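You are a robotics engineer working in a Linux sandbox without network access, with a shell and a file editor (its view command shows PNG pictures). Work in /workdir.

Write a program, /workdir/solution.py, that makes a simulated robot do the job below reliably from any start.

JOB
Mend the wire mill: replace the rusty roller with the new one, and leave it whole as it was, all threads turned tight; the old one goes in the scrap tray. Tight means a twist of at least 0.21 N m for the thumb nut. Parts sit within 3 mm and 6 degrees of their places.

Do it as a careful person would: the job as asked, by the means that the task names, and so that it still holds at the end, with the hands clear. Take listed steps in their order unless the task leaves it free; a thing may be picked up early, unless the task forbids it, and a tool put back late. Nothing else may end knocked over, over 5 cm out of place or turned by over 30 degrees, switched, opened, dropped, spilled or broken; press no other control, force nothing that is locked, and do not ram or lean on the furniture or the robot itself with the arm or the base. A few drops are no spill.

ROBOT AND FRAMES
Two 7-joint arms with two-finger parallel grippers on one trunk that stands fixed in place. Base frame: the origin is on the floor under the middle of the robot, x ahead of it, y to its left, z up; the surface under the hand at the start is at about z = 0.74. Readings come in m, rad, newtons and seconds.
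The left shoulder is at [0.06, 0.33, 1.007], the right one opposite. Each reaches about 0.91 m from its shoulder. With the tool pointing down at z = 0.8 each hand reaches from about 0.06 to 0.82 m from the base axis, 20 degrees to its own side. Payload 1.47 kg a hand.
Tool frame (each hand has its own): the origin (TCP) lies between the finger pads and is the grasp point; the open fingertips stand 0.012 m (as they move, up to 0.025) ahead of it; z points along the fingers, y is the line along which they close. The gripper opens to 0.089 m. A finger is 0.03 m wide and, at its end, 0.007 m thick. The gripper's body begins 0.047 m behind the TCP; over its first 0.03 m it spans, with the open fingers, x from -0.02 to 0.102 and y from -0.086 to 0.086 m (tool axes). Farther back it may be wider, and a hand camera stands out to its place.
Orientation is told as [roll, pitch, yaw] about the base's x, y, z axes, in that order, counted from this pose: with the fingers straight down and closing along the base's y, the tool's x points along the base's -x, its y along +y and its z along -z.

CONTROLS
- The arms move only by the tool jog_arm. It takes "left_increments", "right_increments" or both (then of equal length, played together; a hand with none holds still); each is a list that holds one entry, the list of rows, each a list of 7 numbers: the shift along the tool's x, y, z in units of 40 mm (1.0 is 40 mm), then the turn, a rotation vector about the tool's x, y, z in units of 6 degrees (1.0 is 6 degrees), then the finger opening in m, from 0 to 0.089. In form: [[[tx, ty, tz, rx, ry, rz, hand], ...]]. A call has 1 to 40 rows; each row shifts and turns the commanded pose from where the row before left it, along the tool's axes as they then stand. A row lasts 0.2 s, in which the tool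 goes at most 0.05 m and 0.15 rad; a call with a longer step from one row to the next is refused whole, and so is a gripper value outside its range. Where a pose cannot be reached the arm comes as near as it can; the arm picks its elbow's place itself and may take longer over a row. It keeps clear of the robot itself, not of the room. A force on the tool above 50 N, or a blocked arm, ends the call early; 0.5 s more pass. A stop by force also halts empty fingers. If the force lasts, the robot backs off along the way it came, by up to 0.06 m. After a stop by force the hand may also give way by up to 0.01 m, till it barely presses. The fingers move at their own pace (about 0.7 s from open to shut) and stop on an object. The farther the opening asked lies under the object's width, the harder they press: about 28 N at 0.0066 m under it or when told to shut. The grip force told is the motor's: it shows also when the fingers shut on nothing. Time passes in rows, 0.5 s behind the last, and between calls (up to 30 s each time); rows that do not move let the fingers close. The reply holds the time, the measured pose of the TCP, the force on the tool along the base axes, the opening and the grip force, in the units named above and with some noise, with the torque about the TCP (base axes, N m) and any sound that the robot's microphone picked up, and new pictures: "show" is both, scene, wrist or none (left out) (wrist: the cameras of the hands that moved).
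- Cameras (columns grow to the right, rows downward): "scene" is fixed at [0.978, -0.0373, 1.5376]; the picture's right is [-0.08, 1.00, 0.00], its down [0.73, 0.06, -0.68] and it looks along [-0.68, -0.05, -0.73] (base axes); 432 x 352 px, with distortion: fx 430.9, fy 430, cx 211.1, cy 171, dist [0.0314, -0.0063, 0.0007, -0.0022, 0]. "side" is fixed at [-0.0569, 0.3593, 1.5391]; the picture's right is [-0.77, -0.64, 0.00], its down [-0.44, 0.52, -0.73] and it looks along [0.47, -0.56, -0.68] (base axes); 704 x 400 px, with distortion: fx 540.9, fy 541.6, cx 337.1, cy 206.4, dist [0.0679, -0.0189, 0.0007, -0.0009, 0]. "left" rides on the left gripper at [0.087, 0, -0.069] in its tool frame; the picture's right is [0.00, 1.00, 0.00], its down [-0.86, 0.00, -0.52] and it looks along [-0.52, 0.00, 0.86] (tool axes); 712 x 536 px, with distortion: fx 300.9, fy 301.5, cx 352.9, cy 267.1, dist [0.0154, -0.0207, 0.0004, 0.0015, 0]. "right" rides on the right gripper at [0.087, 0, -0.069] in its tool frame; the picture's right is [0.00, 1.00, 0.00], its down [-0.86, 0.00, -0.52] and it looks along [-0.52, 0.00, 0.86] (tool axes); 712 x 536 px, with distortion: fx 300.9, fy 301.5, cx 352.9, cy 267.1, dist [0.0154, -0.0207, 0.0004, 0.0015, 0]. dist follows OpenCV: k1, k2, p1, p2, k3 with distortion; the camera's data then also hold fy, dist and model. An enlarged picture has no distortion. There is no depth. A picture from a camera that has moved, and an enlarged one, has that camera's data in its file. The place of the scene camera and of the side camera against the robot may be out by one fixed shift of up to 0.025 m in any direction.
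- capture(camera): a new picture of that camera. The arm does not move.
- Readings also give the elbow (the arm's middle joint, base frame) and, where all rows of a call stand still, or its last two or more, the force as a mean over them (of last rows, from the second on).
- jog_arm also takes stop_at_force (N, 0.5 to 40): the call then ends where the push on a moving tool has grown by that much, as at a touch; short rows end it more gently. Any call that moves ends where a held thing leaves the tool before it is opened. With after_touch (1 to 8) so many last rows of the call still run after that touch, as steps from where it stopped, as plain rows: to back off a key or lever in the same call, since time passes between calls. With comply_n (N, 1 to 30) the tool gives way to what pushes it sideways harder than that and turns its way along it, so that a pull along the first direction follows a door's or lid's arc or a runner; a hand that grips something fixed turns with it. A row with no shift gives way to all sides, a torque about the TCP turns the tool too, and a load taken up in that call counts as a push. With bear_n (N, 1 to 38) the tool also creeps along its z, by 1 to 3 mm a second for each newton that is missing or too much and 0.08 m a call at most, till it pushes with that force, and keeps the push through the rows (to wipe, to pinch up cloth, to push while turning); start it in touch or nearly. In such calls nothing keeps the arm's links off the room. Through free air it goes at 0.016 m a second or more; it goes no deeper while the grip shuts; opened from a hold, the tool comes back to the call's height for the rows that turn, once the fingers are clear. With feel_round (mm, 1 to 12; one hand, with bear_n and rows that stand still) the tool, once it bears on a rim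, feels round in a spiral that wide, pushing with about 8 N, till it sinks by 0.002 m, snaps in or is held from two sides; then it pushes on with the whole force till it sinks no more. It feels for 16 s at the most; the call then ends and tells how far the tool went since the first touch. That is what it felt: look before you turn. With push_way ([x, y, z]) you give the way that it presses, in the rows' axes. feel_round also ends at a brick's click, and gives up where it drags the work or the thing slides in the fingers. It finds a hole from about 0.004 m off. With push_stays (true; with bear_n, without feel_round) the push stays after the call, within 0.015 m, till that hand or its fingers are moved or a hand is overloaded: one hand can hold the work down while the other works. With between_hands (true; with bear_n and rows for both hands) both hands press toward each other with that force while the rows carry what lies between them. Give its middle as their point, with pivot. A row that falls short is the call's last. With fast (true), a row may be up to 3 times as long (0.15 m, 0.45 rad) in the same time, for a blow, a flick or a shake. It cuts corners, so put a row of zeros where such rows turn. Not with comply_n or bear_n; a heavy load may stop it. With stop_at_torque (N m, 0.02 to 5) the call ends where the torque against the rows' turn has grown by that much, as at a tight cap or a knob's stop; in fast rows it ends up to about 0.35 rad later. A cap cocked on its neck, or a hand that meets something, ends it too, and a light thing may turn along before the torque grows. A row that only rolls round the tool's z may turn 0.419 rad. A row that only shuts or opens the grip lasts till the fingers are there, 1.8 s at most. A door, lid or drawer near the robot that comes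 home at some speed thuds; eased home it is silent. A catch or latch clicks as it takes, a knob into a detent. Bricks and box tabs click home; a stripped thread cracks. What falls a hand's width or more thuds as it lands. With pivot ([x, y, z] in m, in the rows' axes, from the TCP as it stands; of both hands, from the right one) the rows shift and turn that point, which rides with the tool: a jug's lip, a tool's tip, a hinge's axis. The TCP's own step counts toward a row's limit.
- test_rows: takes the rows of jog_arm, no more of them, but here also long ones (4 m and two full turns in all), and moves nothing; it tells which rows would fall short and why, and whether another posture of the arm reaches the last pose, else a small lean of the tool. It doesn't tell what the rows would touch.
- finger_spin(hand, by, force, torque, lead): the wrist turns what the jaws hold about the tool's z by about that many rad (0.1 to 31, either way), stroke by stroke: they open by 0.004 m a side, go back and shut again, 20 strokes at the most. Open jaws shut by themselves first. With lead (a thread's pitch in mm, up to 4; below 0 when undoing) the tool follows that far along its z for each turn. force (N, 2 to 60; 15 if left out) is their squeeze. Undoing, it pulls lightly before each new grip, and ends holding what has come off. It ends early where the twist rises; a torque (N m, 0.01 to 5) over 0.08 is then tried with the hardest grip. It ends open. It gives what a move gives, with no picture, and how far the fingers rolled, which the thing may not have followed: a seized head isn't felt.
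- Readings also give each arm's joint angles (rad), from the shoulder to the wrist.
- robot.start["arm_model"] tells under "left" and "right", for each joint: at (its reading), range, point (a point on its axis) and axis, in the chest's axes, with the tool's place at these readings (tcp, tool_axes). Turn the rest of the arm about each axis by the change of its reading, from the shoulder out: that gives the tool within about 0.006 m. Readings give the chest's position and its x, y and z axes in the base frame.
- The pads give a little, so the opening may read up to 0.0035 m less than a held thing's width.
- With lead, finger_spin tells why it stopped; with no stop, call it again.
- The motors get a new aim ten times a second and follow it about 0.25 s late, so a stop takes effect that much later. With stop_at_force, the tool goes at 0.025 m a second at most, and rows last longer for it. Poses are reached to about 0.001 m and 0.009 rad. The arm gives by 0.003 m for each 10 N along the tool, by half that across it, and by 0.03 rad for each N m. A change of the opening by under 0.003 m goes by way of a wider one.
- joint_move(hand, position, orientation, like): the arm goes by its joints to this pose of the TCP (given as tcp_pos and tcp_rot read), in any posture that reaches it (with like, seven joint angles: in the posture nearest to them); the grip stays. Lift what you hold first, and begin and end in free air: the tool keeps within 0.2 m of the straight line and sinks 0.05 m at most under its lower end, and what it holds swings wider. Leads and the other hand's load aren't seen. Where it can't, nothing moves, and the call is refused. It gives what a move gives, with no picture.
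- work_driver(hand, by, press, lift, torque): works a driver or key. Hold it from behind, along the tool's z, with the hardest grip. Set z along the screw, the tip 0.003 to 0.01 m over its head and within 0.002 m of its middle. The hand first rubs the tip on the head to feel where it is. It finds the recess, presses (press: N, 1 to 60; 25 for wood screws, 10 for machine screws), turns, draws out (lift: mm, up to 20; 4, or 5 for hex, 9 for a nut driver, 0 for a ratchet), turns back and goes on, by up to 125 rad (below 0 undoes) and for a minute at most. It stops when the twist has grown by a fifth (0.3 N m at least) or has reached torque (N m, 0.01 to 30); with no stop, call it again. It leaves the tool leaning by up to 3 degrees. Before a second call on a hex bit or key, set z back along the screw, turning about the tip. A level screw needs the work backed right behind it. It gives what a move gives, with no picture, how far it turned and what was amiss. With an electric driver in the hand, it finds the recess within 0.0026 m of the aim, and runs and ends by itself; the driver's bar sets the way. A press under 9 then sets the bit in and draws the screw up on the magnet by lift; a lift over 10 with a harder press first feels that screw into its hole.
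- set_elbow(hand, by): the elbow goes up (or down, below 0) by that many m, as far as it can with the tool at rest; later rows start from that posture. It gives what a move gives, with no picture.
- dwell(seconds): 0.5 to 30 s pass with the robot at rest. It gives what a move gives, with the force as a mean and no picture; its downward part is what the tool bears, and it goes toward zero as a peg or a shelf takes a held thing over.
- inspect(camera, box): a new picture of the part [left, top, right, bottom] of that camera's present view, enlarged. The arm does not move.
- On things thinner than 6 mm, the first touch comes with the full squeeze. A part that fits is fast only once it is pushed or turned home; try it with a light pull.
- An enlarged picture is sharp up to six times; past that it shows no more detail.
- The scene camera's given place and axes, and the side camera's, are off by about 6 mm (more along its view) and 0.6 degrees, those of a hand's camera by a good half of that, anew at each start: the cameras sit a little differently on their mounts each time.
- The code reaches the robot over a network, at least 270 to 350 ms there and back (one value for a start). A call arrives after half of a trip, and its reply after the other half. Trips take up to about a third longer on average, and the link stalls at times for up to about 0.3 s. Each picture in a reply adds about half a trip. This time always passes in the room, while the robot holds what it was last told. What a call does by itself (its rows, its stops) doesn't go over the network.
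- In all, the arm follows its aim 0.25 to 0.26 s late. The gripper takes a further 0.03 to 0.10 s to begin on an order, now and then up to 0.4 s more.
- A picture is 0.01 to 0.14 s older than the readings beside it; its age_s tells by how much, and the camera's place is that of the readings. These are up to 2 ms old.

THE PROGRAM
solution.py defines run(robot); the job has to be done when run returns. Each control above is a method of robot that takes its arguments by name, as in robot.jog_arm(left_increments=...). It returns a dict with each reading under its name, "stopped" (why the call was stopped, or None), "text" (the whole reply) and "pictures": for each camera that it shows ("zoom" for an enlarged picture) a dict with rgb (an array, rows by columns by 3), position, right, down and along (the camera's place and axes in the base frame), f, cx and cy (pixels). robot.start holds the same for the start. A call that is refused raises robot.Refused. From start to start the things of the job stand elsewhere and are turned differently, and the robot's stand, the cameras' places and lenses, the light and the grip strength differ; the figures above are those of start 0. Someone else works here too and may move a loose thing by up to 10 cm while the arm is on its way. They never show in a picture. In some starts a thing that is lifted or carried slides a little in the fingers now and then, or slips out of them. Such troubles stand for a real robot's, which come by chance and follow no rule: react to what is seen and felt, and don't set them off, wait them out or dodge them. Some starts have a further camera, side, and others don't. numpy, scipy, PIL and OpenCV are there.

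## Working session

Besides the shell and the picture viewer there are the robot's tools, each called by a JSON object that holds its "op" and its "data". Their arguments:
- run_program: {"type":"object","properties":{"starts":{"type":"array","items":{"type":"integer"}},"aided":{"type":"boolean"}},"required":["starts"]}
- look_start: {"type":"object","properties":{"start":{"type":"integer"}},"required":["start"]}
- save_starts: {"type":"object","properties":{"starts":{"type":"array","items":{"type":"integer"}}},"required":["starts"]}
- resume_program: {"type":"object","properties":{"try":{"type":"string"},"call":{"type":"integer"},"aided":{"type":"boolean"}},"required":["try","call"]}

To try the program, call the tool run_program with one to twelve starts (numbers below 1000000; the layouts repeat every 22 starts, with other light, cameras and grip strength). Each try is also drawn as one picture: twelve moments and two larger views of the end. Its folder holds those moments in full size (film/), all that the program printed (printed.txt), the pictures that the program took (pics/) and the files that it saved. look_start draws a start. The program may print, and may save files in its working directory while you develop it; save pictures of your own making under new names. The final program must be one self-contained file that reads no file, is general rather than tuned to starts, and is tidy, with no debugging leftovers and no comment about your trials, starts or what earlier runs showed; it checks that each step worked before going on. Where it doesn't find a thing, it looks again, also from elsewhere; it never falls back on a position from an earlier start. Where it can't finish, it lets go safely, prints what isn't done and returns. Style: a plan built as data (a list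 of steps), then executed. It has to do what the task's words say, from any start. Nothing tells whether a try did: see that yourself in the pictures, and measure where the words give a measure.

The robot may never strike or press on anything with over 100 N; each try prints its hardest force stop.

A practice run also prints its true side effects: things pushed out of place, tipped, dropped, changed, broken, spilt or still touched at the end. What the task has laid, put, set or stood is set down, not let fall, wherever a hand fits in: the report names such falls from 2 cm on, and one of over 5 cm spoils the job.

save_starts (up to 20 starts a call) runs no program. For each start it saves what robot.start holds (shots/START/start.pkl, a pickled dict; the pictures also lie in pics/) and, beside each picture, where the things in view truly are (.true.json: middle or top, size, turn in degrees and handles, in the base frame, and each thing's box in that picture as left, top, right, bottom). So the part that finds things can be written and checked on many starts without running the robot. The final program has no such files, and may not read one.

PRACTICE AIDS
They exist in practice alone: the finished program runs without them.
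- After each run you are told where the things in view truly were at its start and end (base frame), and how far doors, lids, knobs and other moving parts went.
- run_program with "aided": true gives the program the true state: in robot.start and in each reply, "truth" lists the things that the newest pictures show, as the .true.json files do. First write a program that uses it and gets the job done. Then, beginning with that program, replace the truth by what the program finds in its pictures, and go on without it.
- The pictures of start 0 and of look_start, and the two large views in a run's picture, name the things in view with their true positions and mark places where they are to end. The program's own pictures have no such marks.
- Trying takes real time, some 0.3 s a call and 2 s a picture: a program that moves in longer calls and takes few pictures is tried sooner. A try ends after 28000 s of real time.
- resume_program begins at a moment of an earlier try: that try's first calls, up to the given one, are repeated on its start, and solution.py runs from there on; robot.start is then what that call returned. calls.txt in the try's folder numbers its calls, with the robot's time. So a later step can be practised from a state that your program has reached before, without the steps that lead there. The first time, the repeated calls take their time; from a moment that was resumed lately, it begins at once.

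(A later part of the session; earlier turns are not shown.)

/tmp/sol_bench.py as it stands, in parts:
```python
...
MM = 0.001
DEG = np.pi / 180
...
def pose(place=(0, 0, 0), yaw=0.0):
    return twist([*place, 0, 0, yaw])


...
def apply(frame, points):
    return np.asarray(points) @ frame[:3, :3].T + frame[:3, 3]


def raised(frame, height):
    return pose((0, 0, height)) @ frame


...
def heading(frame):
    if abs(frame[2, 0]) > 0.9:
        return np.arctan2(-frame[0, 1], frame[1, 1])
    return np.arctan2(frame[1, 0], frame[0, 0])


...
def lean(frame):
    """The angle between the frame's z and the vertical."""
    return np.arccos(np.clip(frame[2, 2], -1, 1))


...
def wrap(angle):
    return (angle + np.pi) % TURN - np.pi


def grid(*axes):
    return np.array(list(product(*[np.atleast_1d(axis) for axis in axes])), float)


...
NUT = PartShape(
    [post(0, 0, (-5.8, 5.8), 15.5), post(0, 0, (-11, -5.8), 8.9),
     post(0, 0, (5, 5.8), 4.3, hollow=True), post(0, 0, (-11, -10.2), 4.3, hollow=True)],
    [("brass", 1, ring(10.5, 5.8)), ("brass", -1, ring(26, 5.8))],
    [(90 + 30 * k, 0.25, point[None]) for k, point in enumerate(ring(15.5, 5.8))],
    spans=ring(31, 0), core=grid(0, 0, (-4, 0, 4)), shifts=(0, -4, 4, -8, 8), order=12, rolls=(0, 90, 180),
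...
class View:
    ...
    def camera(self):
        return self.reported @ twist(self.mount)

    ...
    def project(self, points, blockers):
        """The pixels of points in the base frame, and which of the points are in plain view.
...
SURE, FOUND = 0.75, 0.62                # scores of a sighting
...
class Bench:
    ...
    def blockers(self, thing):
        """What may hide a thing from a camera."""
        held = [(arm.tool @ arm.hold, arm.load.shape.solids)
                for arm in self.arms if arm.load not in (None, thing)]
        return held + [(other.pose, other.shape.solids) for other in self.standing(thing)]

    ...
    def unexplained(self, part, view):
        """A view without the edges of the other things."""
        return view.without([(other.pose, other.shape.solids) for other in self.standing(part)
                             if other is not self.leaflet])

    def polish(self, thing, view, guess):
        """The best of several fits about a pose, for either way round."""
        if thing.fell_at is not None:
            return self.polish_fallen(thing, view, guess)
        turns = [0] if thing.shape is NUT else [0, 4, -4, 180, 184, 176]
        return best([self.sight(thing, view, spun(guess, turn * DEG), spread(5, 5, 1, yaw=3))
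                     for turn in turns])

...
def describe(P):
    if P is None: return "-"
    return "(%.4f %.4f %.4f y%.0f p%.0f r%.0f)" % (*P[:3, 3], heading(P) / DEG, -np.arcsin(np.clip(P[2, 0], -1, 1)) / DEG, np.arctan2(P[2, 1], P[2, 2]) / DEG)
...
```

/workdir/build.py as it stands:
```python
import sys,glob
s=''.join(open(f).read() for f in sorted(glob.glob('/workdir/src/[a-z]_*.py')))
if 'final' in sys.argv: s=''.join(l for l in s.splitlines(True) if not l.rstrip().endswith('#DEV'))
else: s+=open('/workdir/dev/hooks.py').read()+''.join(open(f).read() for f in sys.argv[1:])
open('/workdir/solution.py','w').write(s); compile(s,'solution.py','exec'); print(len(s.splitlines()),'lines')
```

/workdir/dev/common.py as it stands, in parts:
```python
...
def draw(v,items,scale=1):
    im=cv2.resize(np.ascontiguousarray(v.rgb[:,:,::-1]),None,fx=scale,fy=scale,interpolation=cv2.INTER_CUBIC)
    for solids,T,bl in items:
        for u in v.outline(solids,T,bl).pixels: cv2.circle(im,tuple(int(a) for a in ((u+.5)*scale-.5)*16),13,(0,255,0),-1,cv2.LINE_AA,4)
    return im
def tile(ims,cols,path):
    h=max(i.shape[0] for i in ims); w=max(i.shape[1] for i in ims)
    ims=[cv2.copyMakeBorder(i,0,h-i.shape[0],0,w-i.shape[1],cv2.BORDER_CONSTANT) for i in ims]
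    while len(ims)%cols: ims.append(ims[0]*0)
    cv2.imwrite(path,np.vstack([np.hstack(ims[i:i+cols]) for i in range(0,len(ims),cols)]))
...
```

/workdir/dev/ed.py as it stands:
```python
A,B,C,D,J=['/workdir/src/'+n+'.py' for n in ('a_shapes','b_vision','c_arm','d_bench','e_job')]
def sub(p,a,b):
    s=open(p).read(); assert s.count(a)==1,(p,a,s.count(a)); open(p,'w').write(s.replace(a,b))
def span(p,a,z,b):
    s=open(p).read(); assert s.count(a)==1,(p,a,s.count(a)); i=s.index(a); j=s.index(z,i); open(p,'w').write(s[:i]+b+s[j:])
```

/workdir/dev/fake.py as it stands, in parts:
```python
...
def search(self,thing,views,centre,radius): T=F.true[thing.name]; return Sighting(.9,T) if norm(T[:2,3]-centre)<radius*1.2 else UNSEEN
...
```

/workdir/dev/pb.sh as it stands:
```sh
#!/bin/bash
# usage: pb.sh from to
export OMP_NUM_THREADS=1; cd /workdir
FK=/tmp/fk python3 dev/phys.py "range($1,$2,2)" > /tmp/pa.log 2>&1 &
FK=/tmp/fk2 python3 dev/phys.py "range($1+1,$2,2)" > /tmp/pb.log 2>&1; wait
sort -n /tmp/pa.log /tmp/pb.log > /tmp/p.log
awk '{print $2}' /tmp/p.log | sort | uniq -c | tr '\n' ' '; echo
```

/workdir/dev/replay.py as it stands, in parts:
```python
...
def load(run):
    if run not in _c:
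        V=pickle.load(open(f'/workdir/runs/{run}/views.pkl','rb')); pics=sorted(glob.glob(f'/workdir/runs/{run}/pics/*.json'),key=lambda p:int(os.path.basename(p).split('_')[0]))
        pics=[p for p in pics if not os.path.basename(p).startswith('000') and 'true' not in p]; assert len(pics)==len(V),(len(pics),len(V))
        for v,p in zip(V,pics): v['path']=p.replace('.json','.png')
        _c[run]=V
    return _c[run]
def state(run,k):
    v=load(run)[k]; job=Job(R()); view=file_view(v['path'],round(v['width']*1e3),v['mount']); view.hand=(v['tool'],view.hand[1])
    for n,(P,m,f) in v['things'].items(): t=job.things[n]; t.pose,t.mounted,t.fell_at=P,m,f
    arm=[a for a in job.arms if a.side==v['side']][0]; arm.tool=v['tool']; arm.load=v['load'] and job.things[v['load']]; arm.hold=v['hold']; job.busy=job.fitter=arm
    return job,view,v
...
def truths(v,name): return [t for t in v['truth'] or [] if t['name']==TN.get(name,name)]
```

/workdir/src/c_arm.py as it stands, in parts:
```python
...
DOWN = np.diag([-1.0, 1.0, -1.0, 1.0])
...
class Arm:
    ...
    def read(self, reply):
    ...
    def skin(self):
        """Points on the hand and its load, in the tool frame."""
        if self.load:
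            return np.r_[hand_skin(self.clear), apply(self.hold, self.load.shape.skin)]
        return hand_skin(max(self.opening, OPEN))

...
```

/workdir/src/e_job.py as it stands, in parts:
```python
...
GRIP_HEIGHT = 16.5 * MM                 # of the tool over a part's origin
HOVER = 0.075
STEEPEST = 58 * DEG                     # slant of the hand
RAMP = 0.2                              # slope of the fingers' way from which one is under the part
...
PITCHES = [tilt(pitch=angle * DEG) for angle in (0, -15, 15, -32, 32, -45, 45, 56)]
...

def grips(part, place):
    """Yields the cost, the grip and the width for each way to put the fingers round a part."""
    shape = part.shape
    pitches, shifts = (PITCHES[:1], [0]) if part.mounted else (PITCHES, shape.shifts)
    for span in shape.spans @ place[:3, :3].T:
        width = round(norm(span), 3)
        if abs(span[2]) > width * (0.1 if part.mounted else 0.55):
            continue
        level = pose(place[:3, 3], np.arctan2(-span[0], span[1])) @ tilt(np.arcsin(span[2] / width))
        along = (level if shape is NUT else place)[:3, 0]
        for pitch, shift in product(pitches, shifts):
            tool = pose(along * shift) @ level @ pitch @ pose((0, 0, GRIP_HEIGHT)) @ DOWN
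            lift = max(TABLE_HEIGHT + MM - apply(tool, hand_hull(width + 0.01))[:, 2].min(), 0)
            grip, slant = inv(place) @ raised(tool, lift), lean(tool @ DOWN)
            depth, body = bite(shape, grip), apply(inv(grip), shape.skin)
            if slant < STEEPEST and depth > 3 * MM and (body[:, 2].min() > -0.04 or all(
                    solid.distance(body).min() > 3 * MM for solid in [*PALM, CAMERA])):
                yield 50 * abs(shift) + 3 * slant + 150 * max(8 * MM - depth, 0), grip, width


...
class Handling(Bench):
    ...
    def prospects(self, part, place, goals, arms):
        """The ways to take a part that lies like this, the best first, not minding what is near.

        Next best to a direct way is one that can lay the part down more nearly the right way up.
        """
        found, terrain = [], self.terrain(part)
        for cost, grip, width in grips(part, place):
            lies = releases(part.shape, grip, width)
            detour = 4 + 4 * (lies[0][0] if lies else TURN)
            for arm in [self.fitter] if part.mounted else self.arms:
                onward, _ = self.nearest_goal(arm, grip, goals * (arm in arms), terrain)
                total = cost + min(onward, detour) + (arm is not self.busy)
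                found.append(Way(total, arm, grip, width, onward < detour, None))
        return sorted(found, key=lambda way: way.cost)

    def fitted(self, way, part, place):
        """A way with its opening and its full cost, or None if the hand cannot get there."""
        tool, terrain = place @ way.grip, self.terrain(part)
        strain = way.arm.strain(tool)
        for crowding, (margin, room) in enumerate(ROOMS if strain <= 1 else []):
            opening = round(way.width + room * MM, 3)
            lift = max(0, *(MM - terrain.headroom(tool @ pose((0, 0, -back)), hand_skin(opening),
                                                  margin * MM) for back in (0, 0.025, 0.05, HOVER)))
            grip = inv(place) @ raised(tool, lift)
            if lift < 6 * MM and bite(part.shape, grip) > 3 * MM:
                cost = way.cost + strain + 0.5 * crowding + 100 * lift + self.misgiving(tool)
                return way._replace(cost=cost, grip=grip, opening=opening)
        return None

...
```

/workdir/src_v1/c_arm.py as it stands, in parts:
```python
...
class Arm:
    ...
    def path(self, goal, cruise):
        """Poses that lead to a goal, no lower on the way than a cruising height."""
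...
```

```bash
cd /workdir && cat dev/evalp.py dev/replay.py dev/show.py dev/why.py; ls dev exp runs | head -150 | tr '\n' ' '
```

```text
"""scores the search for fallen parts on saved views"""
exec(open('/workdir/dev/cases.py').read())
def check(run,name,t,k,verbose=False):
    job,view,v=state(run,k); part=job.things[name]; centre=part.fell_at if part.fell_at is not None else np.array(t['centre'][:2]); part.pose=None; part.mounted=False; part.fell_at=centre; QUIET[0]=None if verbose else True
    t0=time.process_time(); f=job.search(part,[view],centre,.35); dt=time.process_time()-t0
    if f.pose is None: return 'none          ',f,view,job
    mid=(part.shape.skin.max(0)+part.shape.skin.min(0))/2; e=norm(apply(f.pose,mid)-t['centre'])*1e3; l=lean(f.pose)/DEG; tl=t['tilt']
    if 'roller' in name: l,tl=min(l,180-l),min(tl,180-tl)
    dy=0 if part.shape is NUT else abs(wrap((heading(f.pose)-t['yaw']*DEG)*part.shape.order))/part.shape.order/DEG
    return '%.2f e%-3.0f l%-3.0f%s%s'%(f.score,min(e,999),l,'y' if dy>8 else ' ','*' if f.score>FOUND and (e>7 or abs(l-tl)>25 or dy>8) else ' '),f,view,job
if __name__=='__main__':
  cases=all_cases(sys.argv[1].split(',')); t0=time.time()
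  for i,(run,name,t,ks) in enumerate(cases):
    if len(sys.argv)>2 and i not in eval(sys.argv[2]): continue
    ks=[k for k in ks if any(norm(np.array(u['centre'])-t['centre'])<.004 for u in truths(load(run)[k],name))][:3]
    print('%2d'%i,run[4:].ljust(8),name[:7].ljust(7),'z%3.0f t%3d |'%(t['centre'][2]*1e3-740,t['tilt']),*[str(k).rjust(3)+': '+check(run,name,t,k,len(sys.argv)>3)[0] for k in ks],flush=True)
  print('time',time.time()-t0)
"""rebuilds the bench's state at a saved view of a run"""
import os,sys; sys.path.insert(0,'/workdir/dev'); os.environ['MODS']='abcde'
exec(open('/workdir/dev/common.py').read())
QUIET=[True]
def note(*a):
    if not QUIET[0] and (QUIET[0] is not None or 'sight' not in a[0]): print(*a)
def note_view(*a): pass
def note_map(*a): pass
exec('def describe'+open('/workdir/dev/hooks.py').read().split('def describe')[1].split('def _truth')[0])
class R:
    def __init__(s): s.start=start(0)
_c={}
def load(run):
    if run not in _c:
        V=pickle.load(open(f'/workdir/runs/{run}/views.pkl','rb')); pics=sorted(glob.glob(f'/workdir/runs/{run}/pics/*.json'),key=lambda p:int(os.path.basename(p).split('_')[0]))
        pics=[p for p in pics if not os.path.basename(p).startswith('000') and 'true' not in p]; assert len(pics)==len(V),(len(pics),len(V))
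        for v,p in zip(V,pics): v['path']=p.replace('.json','.png')
        _c[run]=V
    return _c[run]
def state(run,k):
    v=load(run)[k]; job=Job(R()); view=file_view(v['path'],round(v['width']*1e3),v['mount']); view.hand=(v['tool'],view.hand[1])
    for n,(P,m,f) in v['things'].items(): t=job.things[n]; t.pose,t.mounted,t.fell_at=P,m,f
    arm=[a for a in job.arms if a.side==v['side']][0]; arm.tool=v['tool']; arm.load=v['load'] and job.things[v['load']]; arm.hold=v['hold']; job.busy=job.fitter=arm
    return job,view,v
TN={'bridge':'mill bridge','crank-side nut':'thumb nut','other nut':'thumb nut'}
def truths(v,name): return [t for t in v['truth'] or [] if t['name']==TN.get(name,name)]
"""show.py run:view:name ... : crops round the true place, plain and with the best fit from the true pose"""
exec(open('/workdir/dev/cases.py').read())
ims=[]
for a in sys.argv[1:]:
    run,k,name=a.split(':'); job,view,v=state(run,int(k)); name=[n for n in job.things if n.startswith(name)][0]; part=job.things[name]
    ts=truths(v,name); ref=part.pose[:2,3] if part.pose is not None else part.fell_at; ref=np.array(eval(os.environ.get('AT','ref'))); t=min(ts,key=lambda t:norm(np.array(t['centre'][:2])-ref)); part.mounted=False
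    un=job.unexplained(part,view); P=true_poses(t,part.shape); P=sorted(P,key=lambda T:abs(part.shape.bottom(T)-.74))[:4] if t['centre'][2]<.762 else P
    f=best([job.sight(part,un,T,spread(3,3,2,6,3,3)) for T in P]); e,_=un.fit(part.shape.solids,f.pose,spread(.5,.5,.5,1,1,1),job.blockers(part))
    print(a,t['centre'],t['yaw'],t['tilt'],'score %.2f edges %.2f colours %.2f'%(f.score,e,un.likeness(part.shape,f.pose,job.blockers(part))),describe(f.pose))
    c=view.project(np.array([t['centre']]),[])[0][0]; r=int(min(.085*300/norm(view.camera[:3,3]-t['centre']),170)); sc=190/r
    for im in (draw(view,[],sc),draw(view,[(part.shape.solids,f.pose,job.blockers(part))],sc)): ims.append(cv2.getRectSubPix(im,(380,380),tuple(map(float,(c+.5)*sc))))
tile(ims,4,'/workdir/v/a.png')
import sys; sys.argv=['x','[]']; CASES=eval(os.environ['C']) if (os:=__import__('os')) else 0
exec(open('/workdir/dev/phys.py').read())
for i in CASES:
    rng=np.random.default_rng(i); snap=snaps[rng.integers(len(snaps))]; F=Phys(snap,i); job=F.job; part=job.things[F.name]; job.busy.load=None; part.pose=part.shape.plain(F.landed)
    print(i,part.name,describe(part.pose),'mill',describe(F.M),'leaf',describe(inv(F.M)@job.leaflet.pose))
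    for t in job.standing(part): 
        if not t.mounted: print('   ',t.name,describe(inv(F.M)@t.pose))
    ways=job.prospects(part,part.pose,[],()); st=np.array([w.arm.strain(part.pose@w.grip) for w in ways]); print(len(ways),'reachable',(st<=1).sum(),'min strain',st.min())
    ter=job.terrain(part); L=[]
    for w in [w for w,s in zip(ways,st) if s<=1]:
        tool=part.pose@w.grip; L.append((min(ter.headroom(tool@pose((0,0,-b)),hand_skin(round(w.width+.006,3)),.002) for b in (0,.025,.05,HOVER)),describe(inv(F.M)@tool@DOWN)))
    print(sorted(L)[-3:])
dev: cases.py col.py common.py dims.json dims_out.json drops.py ed.py evalp.py fake.py geo0.py hooks.py leaf.py lg.sh meas.py pb.sh phys.py plan.py replay.py show.py t1.py t2.py t3.py t4.py tr.py why.py  exp: base.py drop1.py e1.py e2.py e3.py mk.py  runs: 003_start9 004_start9 005_start9 006_start9 007_start9 008_start9 009_start9 010_start6 011_start9 012_start10 012_start12 012_start31 012_start9 013_start9 015_start0 015_start6 015_start9 016_start23 016_start24 016_start26 016_start27 016_start30 016_start32 016_start33 016_start34 016_start35 016_start36 016_start39 016_start41 017_start24 018_start24 019_start33 020_start0 020_start11 020_start3 021_start0 021_start11 021_start16 021_start3 022_start1 022_start10 022_start12 022_start13 022_start14 022_start17 022_start2 022_start4 022_start5 022_start6 022_start7 022_start8 023_start11 024_start22 024_start23 024_start24 024_start25 024_start26 024_start27 024_start28 024_start29 
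```

```bash
cd /workdir && cat > /tmp/e.py <<'EOF'
exec(open('/workdir/dev/ed.py').read())
sub(J,'''def grips(part, place):
    """Yields the cost, the grip and the width for each way to put the fingers round a part."""
    shape = part.shape
    pitches, shifts = (PITCHES[:1], [0]) if part.mounted else (PITCHES, shape.shifts)
''','''def eased_up(tool, height):
    """A tool pose raised by a height, but no nearer to either finger's side."""
    across = tool[:3, 1]
    up = np.array([0, 0, 1]) - across * across[2]
    return pose(up * height / up[2]) @ tool


def grips(part, place):
    """Yields the cost, the grip and the width for each way to put the fingers round a part."""
    shape = part.shape
    pitches, shifts = (PITCHES[:1], [0]) if part.mounted else (PITCHES, shape.shifts)
    heights = [GRIP_HEIGHT] + [SHALLOW_GRIP] * int(lean(place) > 20 * DEG)
''')
sub(J,'''        for pitch, shift in product(pitches, shifts):
            tool = pose(along * shift) @ level @ pitch @ pose((0, 0, GRIP_HEIGHT)) @ DOWN
''','''        for pitch, shift, height in product(pitches, shifts, heights):
            tool = pose(along * shift) @ level @ pitch @ pose((0, 0, height)) @ DOWN
''')
sub(J,"grip, slant = inv(place) @ raised(tool, lift), lean","grip, slant = inv(place) @ eased_up(tool, lift), lean")
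sub(J,"            grip = inv(place) @ raised(tool, lift)\n","            grip = inv(place) @ eased_up(tool, lift)\n")
sub(J,"HOVER = 0.075\n","SHALLOW_GRIP = 20 * MM                  # leaves more room to turn a part over\nHOVER = 0.075\n")
sub(J,"detour = 4 + 4 * (lies","detour = 4 + 8 * (lies")
EOF
python3 /tmp/e.py && python3 build.py && time PLACE='roller:tilt(rng.choice([73,-73,85,-100])*DEG)' dev/pb.sh 0 16; cut -c1-150 /tmp/p.log
```

```text
2049 lines
     16 ok 
0 ok L15 s7 grooved (-221  -98  27) lean  18 t 64 parks 1 drags 0 hard 8 cpu 11
1 ok L20 s7 grooved (-180  -54  15) lean  78 t 85 parks 1 drags 0 hard 9 cpu 12
2 ok L15 s7 grooved (-142   20  23) lean   8 t 69 parks 1 drags 0 hard 9 cpu 11
3 ok L13 s7 grooved (-195  -29  15) lean  88 t 98 parks 1 drags 0 hard 10 cpu 15
4 ok L11 s6 new rol (-189  -18  15) lean  85 t 103 parks 1 drags 0 hard 10 cpu 15
5 ok L9 s6 new rol (-162   27  15) lean  74 t 70 parks 1 drags 0 hard 9 cpu 8
6 ok L20 s6 new rol (-183  -39  15) lean  86 t 65 parks 1 drags 0 hard 9 cpu 12
7 ok L19 s7 grooved (-118    4  15) lean  79 t 215 parks 3 drags 2 hard 10 cpu 52
8 ok L11 s6 new rol (-181 -107  15) lean  80 t 68 parks 1 drags 0 hard 10 cpu 13
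9 ok L18 s6 new rol (-148 -125  15) lean  74 t 68 parks 1 drags 0 hard 17 cpu 10
10 ok L13 s6 new rol (-163  -74  15) lean  89 t 87 parks 1 drags 0 hard 10 cpu 10
11 ok L4 s7 grooved (-199   -4  15) lean  75 t 63 parks 1 drags 0 hard 17 cpu 10
12 ok L7 s6 new rol (-194  -12  15) lean  80 t 67 parks 1 drags 0 hard 9 cpu 8
13 ok L17 s7 grooved (-200  -11  15) lean  80 t 58 parks 1 drags 0 hard 8 cpu 7
14 ok L6 s6 new rol (-166  -42  20) lean  86 t 86 parks 1 drags 0 hard 11 cpu 13
15 ok L19 s6 new rol (-316   -6  15) lean   0 t 45 parks 0 drags 0 hard 10 cpu 4
real	2m4.579s
user	3m41.875s
sys	0m0.744s
```

```bash
cd /workdir && export OMP_NUM_THREADS=1; PLACE='roller:tilt(rng.choice([73,-73,85,-100])*DEG)' python3 dev/phys.py "[3,4,7,10]" v | grep -v "=====\|put in" | sed 's/ roller//;s/\([ (-]\)0\./\1./g' | cut -c1-200
```

```text
   9.9 way grooved ('left', 'cost 15.51', np.False_, np.float64(.047), '(.5922 .1747 .7712 y135 p0 r0)')   T (-.1956 -.0284 .0149 y46 p-0 r-92)
  23.9 way grooved ('right', 'cost 11.10', np.False_, np.float64(.047), '(.5896 .1723 .7764 y-43 p0 r20)')   T (-.1968 -.0272 .0149 y46 p-0 r-99)
  40.9 way grooved ('right', 'cost 8.69', np.False_, np.float64(.047), '(.5909 .1739 .7745 y-45 p-0 r13)')   T (-.1982 -.0258 .0149 y46 p-0 r-106)
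  48.0 hold grooved .90 [  .628   .172  20.478 -61.114   .268   .003]   T (-.1979 -.0261 .0149 y45 p-0 r-106)
  48.0 spot grooved (-.2300 -.0650 .0186 y-60 p-0 r27) (.5603 .1999 .7757 y-150 p-0 r-34)   T (-.1979 -.0261 .0149 y45 p-0 r-106)
  59.6 hold grooved .90 [  .948   .131  20.647 -60.647   .234   .056]   T (-.2302 -.0649 .0588 y-60 p-0 r-153)
  64.8 lowered True (.5550 .2100 .7584 y-150 p0 r27) -.3   T (-.2299 -.0652 .0186 y-60 p-0 r-153)
  70.2 way grooved ('right', 'cost 1.92', np.True_, np.float64(.047), '(.5497 .1967 .7718 y-151 p0 r-0)')   T (-.2219 -.0604 .0153 y-59 p0 r-180)
  74.9 way grooved ('right', 'cost 1.93', np.True_, np.float64(.047), '(.5526 .1968 .7718 y-148 p-0 r-0)')   T (-.2219 -.0604 .0153 y-59 p0 r-180)
  76.8 way grooved ('right', 'cost .93', np.True_, np.float64(.047), '(.5525 .1976 .7718 y-149 p-0 r-0)')   T (-.2219 -.0604 .0153 y-59 p0 r-180)
  86.8 hold grooved .90 [ 8.243  .045 16.659  .189 -.054 -.026]   T (.0015 .0010 .1429 y0 p-0 r-180)
3 ok L13 s7 grooved (-195  -29  15) lean  88 t 98 parks 1 drags 0 hard 10 cpu 10
   6.1 way new ('left', 'cost 14.84', np.False_, np.float64(.047), '(.5178 .2649 .7703 y173 p-0 r5)')   T (-.1895 -.0176 .0149 y-142 p-0 r-84)
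  14.2 way new ('left', 'cost 11.86', np.False_, np.float64(.04), '(.5017 .2563 .7771 y168 p14 r-24)')   T (-.1898 -.0173 .0149 y-142 p-0 r-82)
  18.5 way new ('left', 'cost 14.94', np.False_, np.float64(.047), '(.5185 .2614 .7692 y172 p-0 r-7)')   T (-.1899 -.0171 .0149 y-142 p-0 r-82)
  22.7 way new ('left', 'cost 11.84', np.False_, np.float64(.04), '(.5026 .2559 .7768 y166 p14 r-23)')   T (-.1900 -.0170 .0149 y-142 p-0 r-81)
  26.8 way new ('left', 'cost 10.07', np.False_, np.float64(.047), '(.4954 .2580 .7762 y168 p14 r-19)')   T (-.1901 -.0169 .0149 y-142 p-0 r-80)
  35.3 hold new .90 [ 15.644   .088  27.94   61.016 -13.738   7.456]   T (-.1901 -.0169 .0149 y-142 p-0 r-80)
  35.3 spot new (-.1850 -.0350 .0186 y-81 p-0 r-27) (.4856 .2369 .7774 y-118 p13 r35)   T (-.1901 -.0169 .0149 y-142 p-0 r-80)
  39.8 hold new .90 [ 15.198   .07   27.978  60.863 -14.181   8.564]   T (-.1846 -.0354 .0561 y-82 p-1 r-27)
  44.7 lowered True (.5096 .2472 .7589 y-126 p0 r-27) .3   T (-.1849 -.0343 .0186 y-81 p0 r-27)
  50.1 way new ('left', 'cost 1.38', np.True_, np.float64(.047), '(.5033 .2524 .7718 y53 p-0 r0)')   T (-.1942 -.0358 .0153 y-81 p0 r0)
  58.6 way new ('left', 'cost .37', np.True_, np.float64(.047), '(.5010 .2534 .7718 y54 p0 r0)')   T (-.1942 -.0358 .0153 y-81 p0 r0)
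  77.6 hold new .90 [ -.407   .046  16.493   .181   .074 179.894]   T (-.0005 -.0000 .1444 y-0 p0 r-0)
4 ok L11 s6 new rol (-189  -18  15) lean  85 t 103 parks 1 drags 0 hard 10 cpu 14
  10.1 way grooved None   T (-.1163 .0042 .0149 y-90 p-0 r74)
  10.1 drag grooved left cost 1.61 (.4737 .0520 .7977 y105 p40 r0) [-.046  .019  .   ]   T (-.1163 .0042 .0149 y-90 p-0 r74)
  38.5 way grooved ('left', 'cost 20.72', np.False_, np.float64(.04), '(.4364 .0546 .7774 y-174 p15 r14)')   T (-.1190 -.0177 .0149 y-89 p-0 r104)
  44.2 way grooved None   T (-.1176 -.0176 .0149 y-89 p-0 r99)
  44.2 drag grooved left cost 1.66 (.4481 .0459 .7982 y-165 p40 r0) [-.046  .019  .   ]   T (-.1176 -.0176 .0149 y-89 p-0 r99)
  64.3 way grooved ('left', 'cost 18.64', np.False_, np.float64(.036), '(.4326 .0533 .7733 y-178 p0 r21)')   T (-.1146 -.0375 .0149 y-88 p-0 r97)
  69.0 way grooved ('left', 'cost 17.12', np.False_, np.float64(.04), '(.4324 .0508 .7735 y-178 p-0 r22)')   T (-.1146 -.0375 .0149 y-88 p-0 r97)
  79.2 hold grooved .90 [ -.31   -.135  19.577 105.208  -.214  -.184]   T (-.1138 -.0375 .0293 y-88 p0 r96)
  79.2 spot grooved (-.1100 -.1400 .0150 y-43 p-0 r-107) (.3308 .0397 .7746 y-133 p-0 r-2)   T (-.1138 -.0375 .0293 y-88 p0 r96)
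  83.3 hold grooved .90 [ -.272   .027  19.677 104.956   .131  -.277]   T (-.1100 -.1398 .0551 y-43 p-0 r73)
  88.5 lowered True (.3299 .0399 .7549 y-133 p0 r-107) -.1   T (-.1101 -.1400 .0150 y-43 p-0 r73)
  92.4 way grooved ('left', 'cost 13.91', np.False_, np.float64(.047), '(.3255 .0438 .7712 y-132 p0 r-0)')   T (-.1135 -.1437 .0149 y-43 p-0 r93)
  95.9 way grooved ('left', 'cost 13.91', np.False_, np.float64(.047), '(.3272 .0416 .7712 y-131 p-0 r-0)')   T (-.1132 -.1433 .0149 y-43 p-0 r90)
 102.8 hold grooved .90 [  .859   .201  16.381 -86.004  -.814   .804]   T (-.1122 -.1423 .0149 y-42 p-0 r86)
 102.8 spot grooved (-.1100 -.1400 .0150 y-43 p0 r73) (.3320 .0370 .7710 y-132 p0 r-13)   T (-.1122 -.1423 .0149 y-42 p-0 r86)
 105.2 hold grooved .90 [  .877   .142  16.637 -86.04   -.197   .678]   T (-.1101 -.1401 .0536 y-42 p0 r73)
 110.1 lowered True (.3300 .0400 .7548 y-133 p0 r73) -.2   T (-.1100 -.1401 .0151 y-42 p-0 r73)
 115.1 way grooved ('left', 'cost 15.09', np.False_, np.float64(.047), '(.3296 .0404 .7701 y47 p0 r5)')   T (-.1119 -.1422 .0149 y-42 p-0 r84)
 123.4 way grooved ('left', 'cost 10.06', np.False_, np.float64(.047), '(.3238 .0456 .7735 y48 p-0 r-20)')   T (-.1112 -.1414 .0149 y-42 p-0 r79)
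 135.8 way grooved ('left', 'cost 9.65', np.False_, np.float64(.047), '(.3262 .0434 .7745 y47 p0 r-13)')   T (-.1102 -.1403 .0149 y-42 p-0 r74)
 148.2 way grooved ('left', 'cost 8.63', np.False_, np.float64(.047), '(.3260 .0421 .7745 y49 p-0 r-13)')   T (-.1102 -.1403 .0149 y-42 p-0 r74)
 155.3 hold grooved .90 [  -.778    .296   19.918   -.596   89.983 -155.793]   T (-.1100 -.1400 .0150 y-42 p-0 r73)
 155.3 spot grooved (-.1250 -.1550 .0186 y-26 p0 r27) (.3246 .0493 .7752 y64 p-0 r33)   T (-.1100 -.1400 .0150 y-42 p-0 r73)
 167.5 hold grooved .90 [  -.942    .026   20.113   -.641   89.977 -155.722]   T (-.1251 -.1548 .0583 y-26 p0 r27)
 172.7 lowered True (.3150 .0551 .7586 y-116 p-0 r27) -.1   T (-.1250 -.1550 .0186 y-26 p0 r27)
 178.0 way grooved ('right', 'cost 2.13', np.True_, np.float64(.047), '(.3247 .0499 .7718 y-116 p-0 r0)')   T (-.1211 -.1470 .0153 y-26 p0 r0)
 194.2 way grooved ('right', 'cost .13', np.True_, np.float64(.047), '(.3233 .0526 .7718 y-116 p0 r0)')   T (-.1211 -.1470 .0153 y-26 p0 r0)
 204.8 hold grooved .90 [-1.624 -.009 17.067  .198 -.373  .78 ]   T (.0016 -.0001 .1426 y0 p0 r0)
7 ok L19 s7 grooved (-118    4  15) lean  79 t 215 parks 3 drags 2 hard 10 cpu 43
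  17.6 way new ('left', 'cost 9.02', np.False_, np.float64(.047), '(.5381 .1419 .7744 y111 p0 r-23)')   T (-.1634 -.0732 .0149 y23 p-0 r84)
  22.5 way new ('left', 'cost 8.49', np.False_, np.float64(.047), '(.5377 .1493 .7742 y115 p0 r-22)')   T (-.1635 -.0729 .0149 y23 p-0 r83)
  31.1 hold new .90 [   9.397   -.214   20.991   -.728   83.668 -159.091]   T (-.1642 -.0715 .0309 y25 p0 r77)
  31.1 spot new (-.2000 -.0800 .0181 y24 p0 r20) (.5471 .1934 .7754 y115 p-0 r35)   T (-.1642 -.0715 .0309 y25 p0 r77)
  34.5 hold new .90 [   9.002   -.097   20.738    .227   82.966 -159.723]   T (-.2002 -.0801 .0583 y25 p0 r20)
  39.6 lowered True (.5401 .1799 .7582 y-66 p0 r20) .0   T (-.1996 -.0800 .0181 y24 p-0 r20)
  44.9 way new ('right', 'cost 2.36', np.True_, np.float64(.047), '(.5451 .1842 .7718 y-65 p0 r-0)')   T (-.2024 -.0737 .0153 y24 p0 r0)
  61.9 way new ('right', 'cost .36', np.True_, np.float64(.047), '(.5457 .1828 .7718 y-66 p-0 r-0)')   T (-.2024 -.0737 .0153 y24 p0 r0)
  73.1 hold new .90 [-.373  .061 16.637  .007  .17   .03 ]   T (.0008 -.0005 .1429 y0 p0 r0)
10 ok L13 s6 new rol (-163  -74  15) lean  89 t 87 parks 1 drags 0 hard 10 cpu 10
```

```bash
cd /workdir && export OMP_NUM_THREADS=1; cat dev/cases.py; (python3 dev/evalp.py 022 > /tmp/e22.log &  python3 dev/evalp.py 024 > /tmp/e24.log; wait); cat /tmp/e22.log /tmp/e24.log
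```

```text
"""the fallen parts of the saved runs, with every view that shows them before they were touched"""
exec(open('/workdir/dev/drops.py').read().split("if __name__")[0])
def true_poses(t,shape):
    """the poses that agree with a truth record (its tilt has no direction)"""
    out=[]
    for az in ([0] if t['tilt'] in (0,) else range(0,360,15) if t['tilt']!=180 else [0]):
        Rm=Rotation.from_rotvec(np.array([np.cos(az*DEG),np.sin(az*DEG),0])*t['tilt']*DEG).as_matrix(); T=np.eye(4); T[:3,:3]=Rm
        T=pose(yaw=t['yaw']*DEG-np.arctan2(T[1,0],T[0,0]))@T; T[:3,3]=t['centre']
        mid=(shape.skin.max(0)+shape.skin.min(0))/2; out.append(T@pose(-mid))
    return out
def all_cases(batches):
    out=[]
    for b in batches:
      for run in sorted((os.path.basename(p) for p in glob.glob(f'/workdir/runs/{b}_*')),key=lambda s:int(s.split('start')[1])):
        L,V,E=episodes(run)
        for name,i,k in E:
            if k is None: continue
            j,t=landed(V,k,name)
            if not t: continue
            ks=[]
            for q in range(k,len(V)):
                if V[q]['load'] or V[q]['things'][name][2] is None or any(norm(np.array(u['centre'])-t['centre'])>.004 for u in truths(V[q],name) if TN.get(name)!='thumb nut') or len(ks)>=6: break
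                ks.append(q)
            out.append((run,name,t,ks))
    return out
 0 start1   new rol z 15 t  0 |  21: 0.80 e1   l0      22: 0.86 e2   l2    
 1 start1   bridge  z 16 t 90 |  30: 0.87 e2   l95     31: 0.95 e1   l90     32: 0.84 e1   l90   
 2 start2   crank-s z  8 t  0 |   4: 1.08 e2   l8    
 3 start4   crank-s z  8 t  0 |   4: 1.10 e1   l0       5: 1.10 e1   l0       6: 1.09 e1   l0    
 4 start4   other n z  8 t180 |  10: 0.86 e3   l0   *  11: 1.02 e1   l180  
 5 start5   rusty r z123 t 59 |  15: 0.85 e2   l61     16: 0.79 e6   l16  *  17: 0.90 e5   l60   
 6 start5   grooved z121 t 53 | 100: 0.79 e4   l15  * 101: 0.86 e3   l55    102: 0.81 e5   l52   
 7 start6   crank-s z 16 t142 |   4: 0.95 e3   l146  
 8 start7   bridge  z 22 t  9 |   9: 0.91 e7   l16     10: 1.06 e1   l7      11: 0.97 e1   l12   
 9 start7   grooved z 72 t115 |  29: 0.34 e38  l28 y   30: none            31: 0.54 e328 l90 y 
10 start8   crank-s z  8 t180 |   4: 0.97 e1   l0   *   5: 1.01 e1   l180  
11 start10  rusty r z 15 t 70 |  15: 0.72 e1   l72     16: 0.76 e1   l71     17: 0.73 e0   l72   
12 start12  other n z  8 t180 |   6: 0.88 e1   l0   *   7: 0.98 e1   l180     8: 0.95 e0   l180  
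13 start12  bridge  z  8 t  0 |  16: 1.07 e2   l7      17: 0.98 e1   l1    
14 start12  new rol z 15 t180 |  27: 0.85 e1   l0      28: 0.80 e0   l0    
15 start12  crank-s z  8 t180 |  47: 1.08 e2   l10  *
16 start13  crank-s z  8 t  0 |   4: 0.88 e1   l0       5: 1.03 e1   l0    
17 start13  grooved z 15 t 70 |  14: 0.72 e1   l72     15: 0.65 e1   l77     16: 0.76 e2   l71   
18 start13  rusty r z 31 t 39 |  46: 0.92 e6   l36     47: 0.80 e3   l41     48: 0.82 e61  l42 y*
19 start14  other n z  8 t  0 |   6: 1.03 e1   l0       7: 0.99 e1   l1    
20 start14  grooved z 15 t  0 |  17: 0.56 e1   l0      18: 0.68 e1   l0      19: 0.71 e2   l0    
21 start14  rusty r z121 t 47 |  23: 0.88 e3   l66     24: 0.78 e6   l55     25: 0.80 e3   l22   
22 start17  bridge  z  8 t  0 |   9: 1.09 e1   l0      10: 1.05 e1   l0    
23 start17  bridge  z  8 t  0 |  26: 1.03 e1   l0      27: 1.00 e1   l0    
24 start17  crank-s z  8 t  0 |  32: 1.03 e1   l0      33: 1.05 e1   l0    
25 start17  other n z  8 t  0 |  37: 0.95 e2   l0      38: 1.04 e0   l0    
time 388.2550232410431
 0 start22  grooved z 15 t  0 |  13: 0.60 e8   l27     14: 0.69 e2   l0      15: none          
 1 start22  crank-s z 15 t 90 |  28: 0.75 e1   l90     29: none          
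 2 start23  crank-s z149 t 32 |   4: 1.10 e3   l32      5: 0.93 e7   l29  *
 3 start23  other n z  8 t  0 |   8: 1.02 e1   l0       9: 1.00 e0   l0    
 4 start24  grooved z 15 t180 |  12: 0.77 e0   l0      13: 0.78 e0   l0    
 5 start24  rusty r z 15 t180 |  18: 0.84 e1   l0      19: 0.81 e1   l0    
 6 start25  crank-s z  8 t  0 |   4: 0.95 e1   l0    
 7 start25  rusty r z 15 t180 |  14: 0.80 e1   l0      15: 0.75 e2   l2    
 8 start26  crank-s z  8 t180 |   4: 0.84 e1   l0   *   5: 0.89 e1   l180     6: 1.02 e2   l0   *
 9 start26  other n z  8 t  0 |   5: 0.89 e207 l173 *   6: 0.99 e2   l0       7: 0.86 e216 l28  *
10 start27  other n z  8 t  0 |   6: 1.00 e1   l0       7: 0.98 e2   l0    
11 start27  grooved z 15 t110 |  11: 0.65 e3   l77     12: 0.69 e1   l0   *  13: 0.82 e2   l73   
12 start28  other n z153 t  0 |   6: 1.10 e5   l13      7: 1.07 e3   l5    
13 start28  other n z 15 t 90 |   8: 0.55 e395 l172     9: 0.56 e6   l28     10: 0.83 e1   l90   
14 start28  grooved z-722 t  0 |  15: 0.23 e809 l0  y   16: 0.29 e808 l76 y   17: none          
15 start29  new rol z 15 t110 |  18: 0.80 e1   l73     19: 0.78 e1   l71     20: 0.86 e1   l71   
time 225.47380471229553
```

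```bash
cd /workdir && export OMP_NUM_THREADS=1; python3 dev/show.py 024_start22:13:grooved 024_start22:15:grooved 024_start27:12:grooved 024_start27:29:grooved 024_start27:30:grooved 024_start29:27:new 2>&1 | cut -c1-170
```

```text
024_start22:13:grooved [0.585, -0.246, 0.755] -81.0 0 score 0.39 edges 0.52 colours 0.27 (0.5834 -0.2412 0.7547 y-82 p-0 r2)
024_start22:15:grooved [0.585, -0.246, 0.755] -81.0 0 score 0.23 edges 0.42 colours 0.22 (0.5837 -0.2422 0.7549 y-81 p-0 r-0)
024_start27:12:grooved [0.509, 0.017, 0.755] -37.0 110 score 0.66 edges 0.51 colours 0.57 (0.5049 0.0205 0.7542 y-37 p-0 r108)
024_start27:29:grooved [0.525, 0.048, 0.755] -38.0 83 score 0.79 edges 0.59 colours 0.81 (0.5208 0.0520 0.7551 y-38 p0 r83)
024_start27:30:grooved [0.525, 0.048, 0.755] -38.0 83 score 0.68 edges 0.54 colours 0.55 (0.5201 0.0513 0.7546 y-38 p0 r82)
024_start29:27:new [0.42, 0.235, 0.755] -55.0 110 score 0.72 edges 0.52 colours 0.78 (0.4183 0.2389 0.7539 y-55 p1 r110)
```

View /workdir/v/a.png

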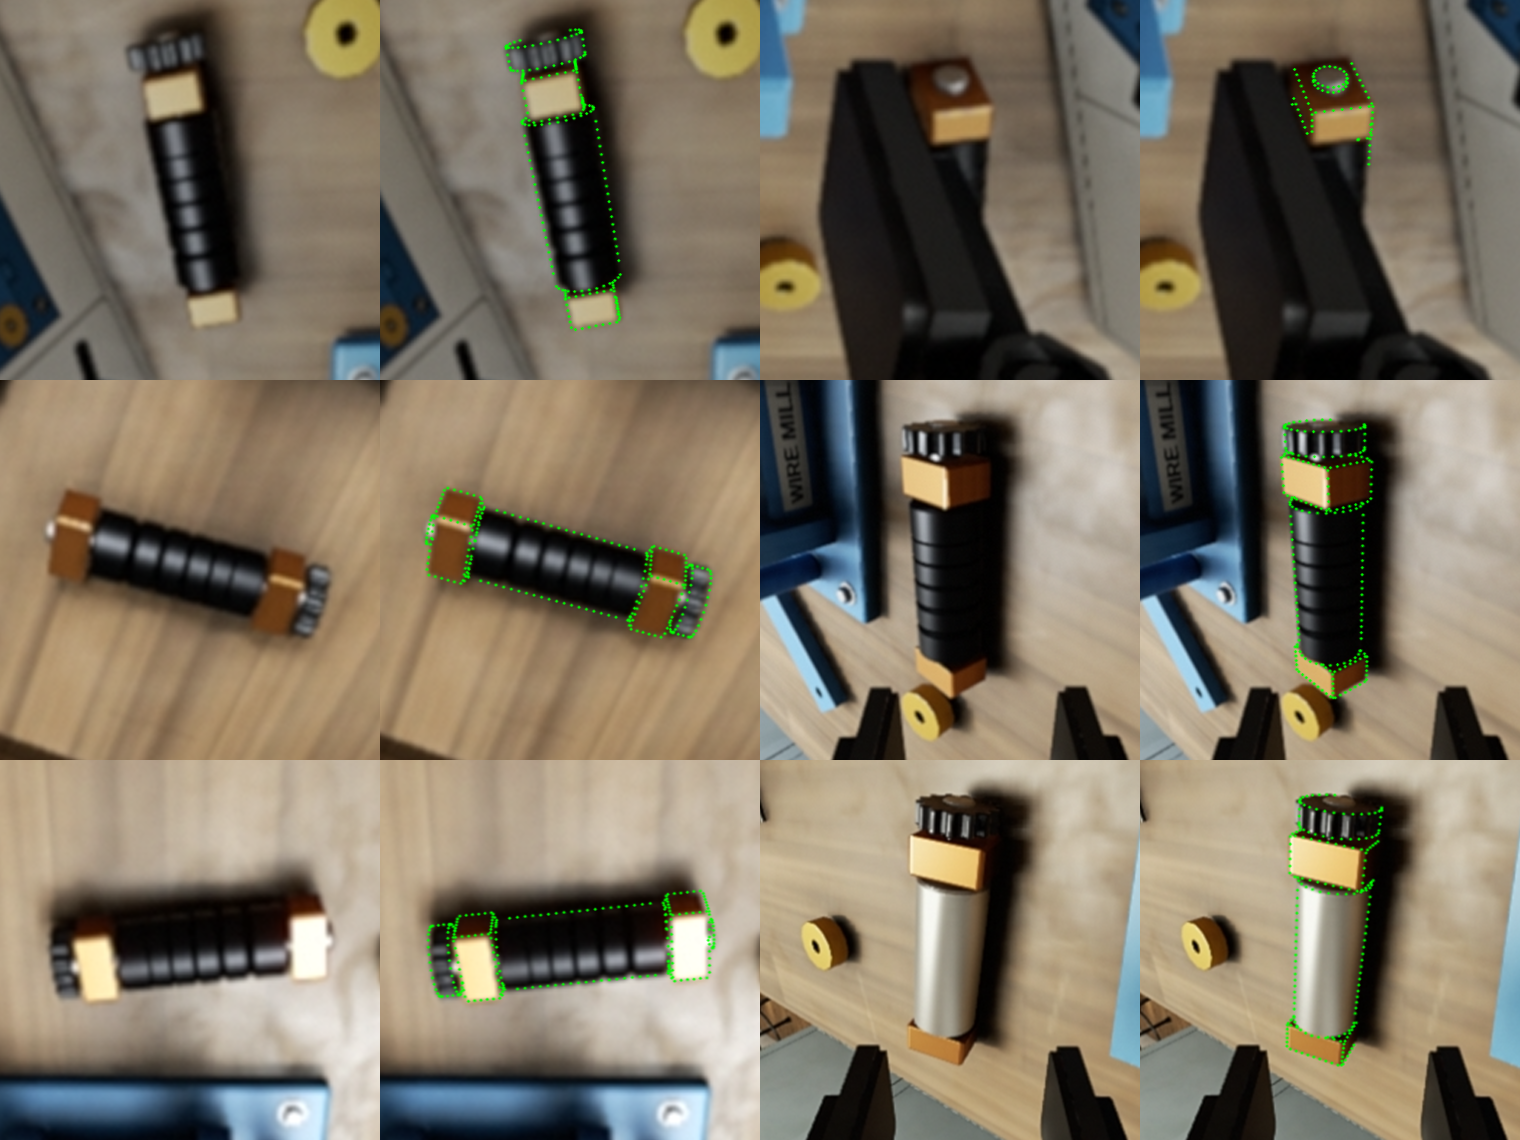

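```bash
cd /workdir && export OMP_NUM_THREADS=1; cat > dev/evalq.py <<'EOF'
"""evalq.py BATCHES HALF [only]: every saved view of a fallen part, handled as the program would"""
exec(open('/workdir/dev/cases.py').read())
def cases(batches):
    for b in batches:
      for run in sorted((os.path.basename(p) for p in glob.glob(f'/workdir/runs/{b}_*')),key=lambda s:int(s.split('start')[1])):
        count={}
        for k,v in enumerate(load(run)):
            for name,(P,m,f) in v['things'].items():
                if f is None or m or v['load'] or name in('scrap tray',): continue
                ts=truths(v,name)
                if 'nut' in name:
                    O=v['things']['other nut' if name!='other nut' else 'crank-side nut'][0]
                    if O is None: continue
                    ts=[t for t in ts if norm(np.array(t['centre'])-O[:3,3])>.012]
                if len(ts)!=1 or ts[0]['centre'][2]<.7: continue
                t=ts[0]; key=(name,tuple(np.round(np.array(t['centre'])/.004)),P is None); count[key]=count.get(key,0)+1
                if count[key]<=(2 if P is None else 3): yield run,k,name,t
def judge(f,part,t):
    if f.pose is None or f.score<FOUND: return 'miss','%.2f'%f.score
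    mid=(part.shape.skin.max(0)+part.shape.skin.min(0))/2; e=norm(apply(f.pose,mid)-t['centre'])*1e3; l=lean(f.pose)/DEG; tl=t['tilt']
    if 'roller' in part.name: l,tl=min(l,180-l),min(tl,180-tl)
    dy=0 if part.shape is NUT else abs(wrap((heading(f.pose)-t['yaw']*DEG)*part.shape.order))/part.shape.order/DEG
    return 'FALSE' if e>15 else 'WRONG' if e>7 or abs(l-tl)>20 or dy>8 else 'ok','%.2f e%.0f l%.0f/%.0f dy%.0f'%(f.score,e,l,tl,dy)
if __name__=='__main__':
  for i,(run,k,name,t) in enumerate(cases(sys.argv[1].split(','))):
    if (i not in eval(sys.argv[3])) if len(sys.argv)>3 and sys.argv[3] else (i%2!=int(sys.argv[2])): continue
    job,view,v=state(run,k); part=job.things[name]; t0=time.process_time(); QUIET[0]=None if len(sys.argv)>4 else True
    px,shown=view.project(np.array([t['centre']])+grid((-.01,.01),(-.01,.01),.01),job.blockers(part)); far=norm(view.camera[:3,3]-t['centre'])
    if shown.mean()<.5 or far>.55: continue
    if part.pose is None: how='far '; f=job.search(part,[view],part.fell_at,.35)
    else:
        how='near'; f=job.polish(part,job.unexplained(part,view),part.pose)
        if f.score<FOUND: how='redo'; f=job.search(part,[view],part.pose[:2,3],.14)
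    print(i,*judge(f,part,t),how,'%s:%d:%s'%(run,k,name[:5]),'z%.0f d%.2f cpu %.1f'%(t['centre'][2]*1e3-740,far,time.process_time()-t0),flush=True)
EOF
cat > dev/eq.sh <<'EOF'
#!/bin/bash
export OMP_NUM_THREADS=1; cd /workdir
python3 dev/evalq.py $1 0 > /tmp/qa.log 2>&1 & python3 dev/evalq.py $1 1 > /tmp/qb.log 2>&1; wait
sort -n /tmp/qa.log /tmp/qb.log > /tmp/q.log; awk '{print $2}' /tmp/q.log | sort | uniq -c | tr '\n' ' '; awk '{s+=$NF} END {print "cpu",s}' /tmp/q.log; grep -v " ok " /tmp/q.log
EOF
chmod +x dev/eq.sh; time dev/eq.sh 022,024; cp /tmp/q.log /tmp/q0.log
```

```text
      4 FALSE       9 WRONG       6 miss     147 ok cpu 527
11 WRONG 0.86 e3 l0/180 dy0 far  022_start4:10:other z8 d0.41 cpu 4.1
14 WRONG 0.79 e6 l16/59 dy1 far  022_start5:16:rusty z123 d0.27 cpu 11.8
24 WRONG 0.79 e4 l15/53 dy0 far  022_start5:100:groov z121 d0.27 cpu 10.8
33 miss 0.34 far  022_start7:29:groov z72 d0.31 cpu 6.5
34 miss 0.00 far  022_start7:30:groov z72 d0.33 cpu 2.7
35 WRONG 0.97 e1 l0/180 dy0 far  022_start8:4:crank z8 d0.37 cpu 4.4
42 WRONG 0.88 e1 l0/180 dy0 far  022_start12:6:other z8 d0.38 cpu 5.0
54 WRONG 0.79 e1 l70/0 dy0 near 022_start12:30:new r z15 d0.18 cpu 0.7
55 WRONG 1.08 e2 l10/180 dy0 far  022_start12:47:crank z8 d0.38 cpu 8.2
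83 miss 0.56 far  022_start14:17:groov z15 d0.37 cpu 4.5
102 miss 0.60 far  024_start22:13:groov z15 d0.37 cpu 9.2
124 FALSE 0.78 e78 l39/0 dy0 redo 024_start25:7:crank z8 d0.42 cpu 9.3
135 WRONG 0.84 e1 l0/180 dy0 far  024_start26:4:crank z8 d0.40 cpu 2.9
136 FALSE 0.89 e207 l173/0 dy0 far  024_start26:5:other z8 d0.41 cpu 4.2
137 FALSE 0.92 e212 l31/0 dy0 near 024_start26:6:other z8 d0.29 cpu 1.6
142 FALSE 0.73 e129 l30/0 dy0 redo 024_start27:9:other z8 d0.29 cpu 6.1
145 WRONG 0.69 e1 l0/70 dy0 far  024_start27:12:groov z15 d0.39 cpu 5.7
149 miss 0.50 redo 024_start27:29:groov z15 d0.20 cpu 7.6
165 miss 0.56 far  024_start28:9:other z15 d0.44 cpu 5.0
real	4m39.470s
user	8m54.440s
sys	0m2.498s
```

```bash
cd /workdir && export OMP_NUM_THREADS=1; cat > dev/showq.py <<'EOF'
"""showq.py BATCHES [cases]: draws what the search finds"""
exec(open('/workdir/dev/evalq.py').read().split("if __name__=='__main__':\n  for i,")[0]); ims=[]
for i,(run,k,name,t) in enumerate(cases(sys.argv[1].split(','))):
    if i not in eval(sys.argv[2]): continue
    job,view,v=state(run,k); part=job.things[name]
    if part.pose is None: f=job.search(part,[view],part.fell_at,.35)
    else:
        f=job.polish(part,job.unexplained(part,view),part.pose)
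        if f.score<FOUND: f=job.search(part,[view],part.pose[:2,3],.14)
    print(i,run,k,name,t['centre'],'believed',describe(part.pose),'found %.2f'%f.score,describe(f.pose))
    c=view.project(np.array([f.pose[:3,3]]),[])[0][0]; r=int(min(.085*300/norm(view.camera[:3,3]-f.pose[:3,3]),170)); sc=150/r
    for im in (draw(view,[],sc),draw(view,[(part.shape.solids,f.pose,job.blockers(part))],sc)): ims.append(cv2.getRectSubPix(im,(300,300),tuple(map(float,(c+.5)*sc))))
tile(ims,4,'/workdir/v/a.png')
EOF
python3 dev/showq.py 022,024 "[54,124,142,165,11,55]" | cut -c1-200
```

```text
11 022_start4 10 other nut [0.656, 0.216, 0.748] believed - found 0.86 (0.6536 0.2147 0.7510 y15 p0 r-0)
54 022_start12 30 new roller [0.365, 0.248, 0.755] believed (0.3599 0.2455 0.7553 y21 p-0 r0) found 0.79 (0.3606 0.2472 0.7550 y21 p0 r70)
55 022_start12 47 crank-side nut [0.505, -0.09, 0.748] believed - found 1.08 (0.5042 -0.0890 0.7500 y-135 p2 r-10)
124 024_start25 7 crank-side nut [0.526, 0.29, 0.748] believed (0.5259 0.2896 0.7510 y0 p-0 r0) found 0.78 (0.5842 0.2381 0.7574 y140 p-1 r-39)
142 024_start27 9 other nut [0.463, 0.128, 0.748] believed (0.4625 0.1289 0.7510 y0 p0 r-0) found 0.73 (0.3501 0.1937 0.7525 y-153 p19 r24)
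165 024_start28 9 other nut [0.366, 0.086, 0.755] believed - found 0.56 (0.3675 0.0904 0.7544 y-114 p1 r28)
```

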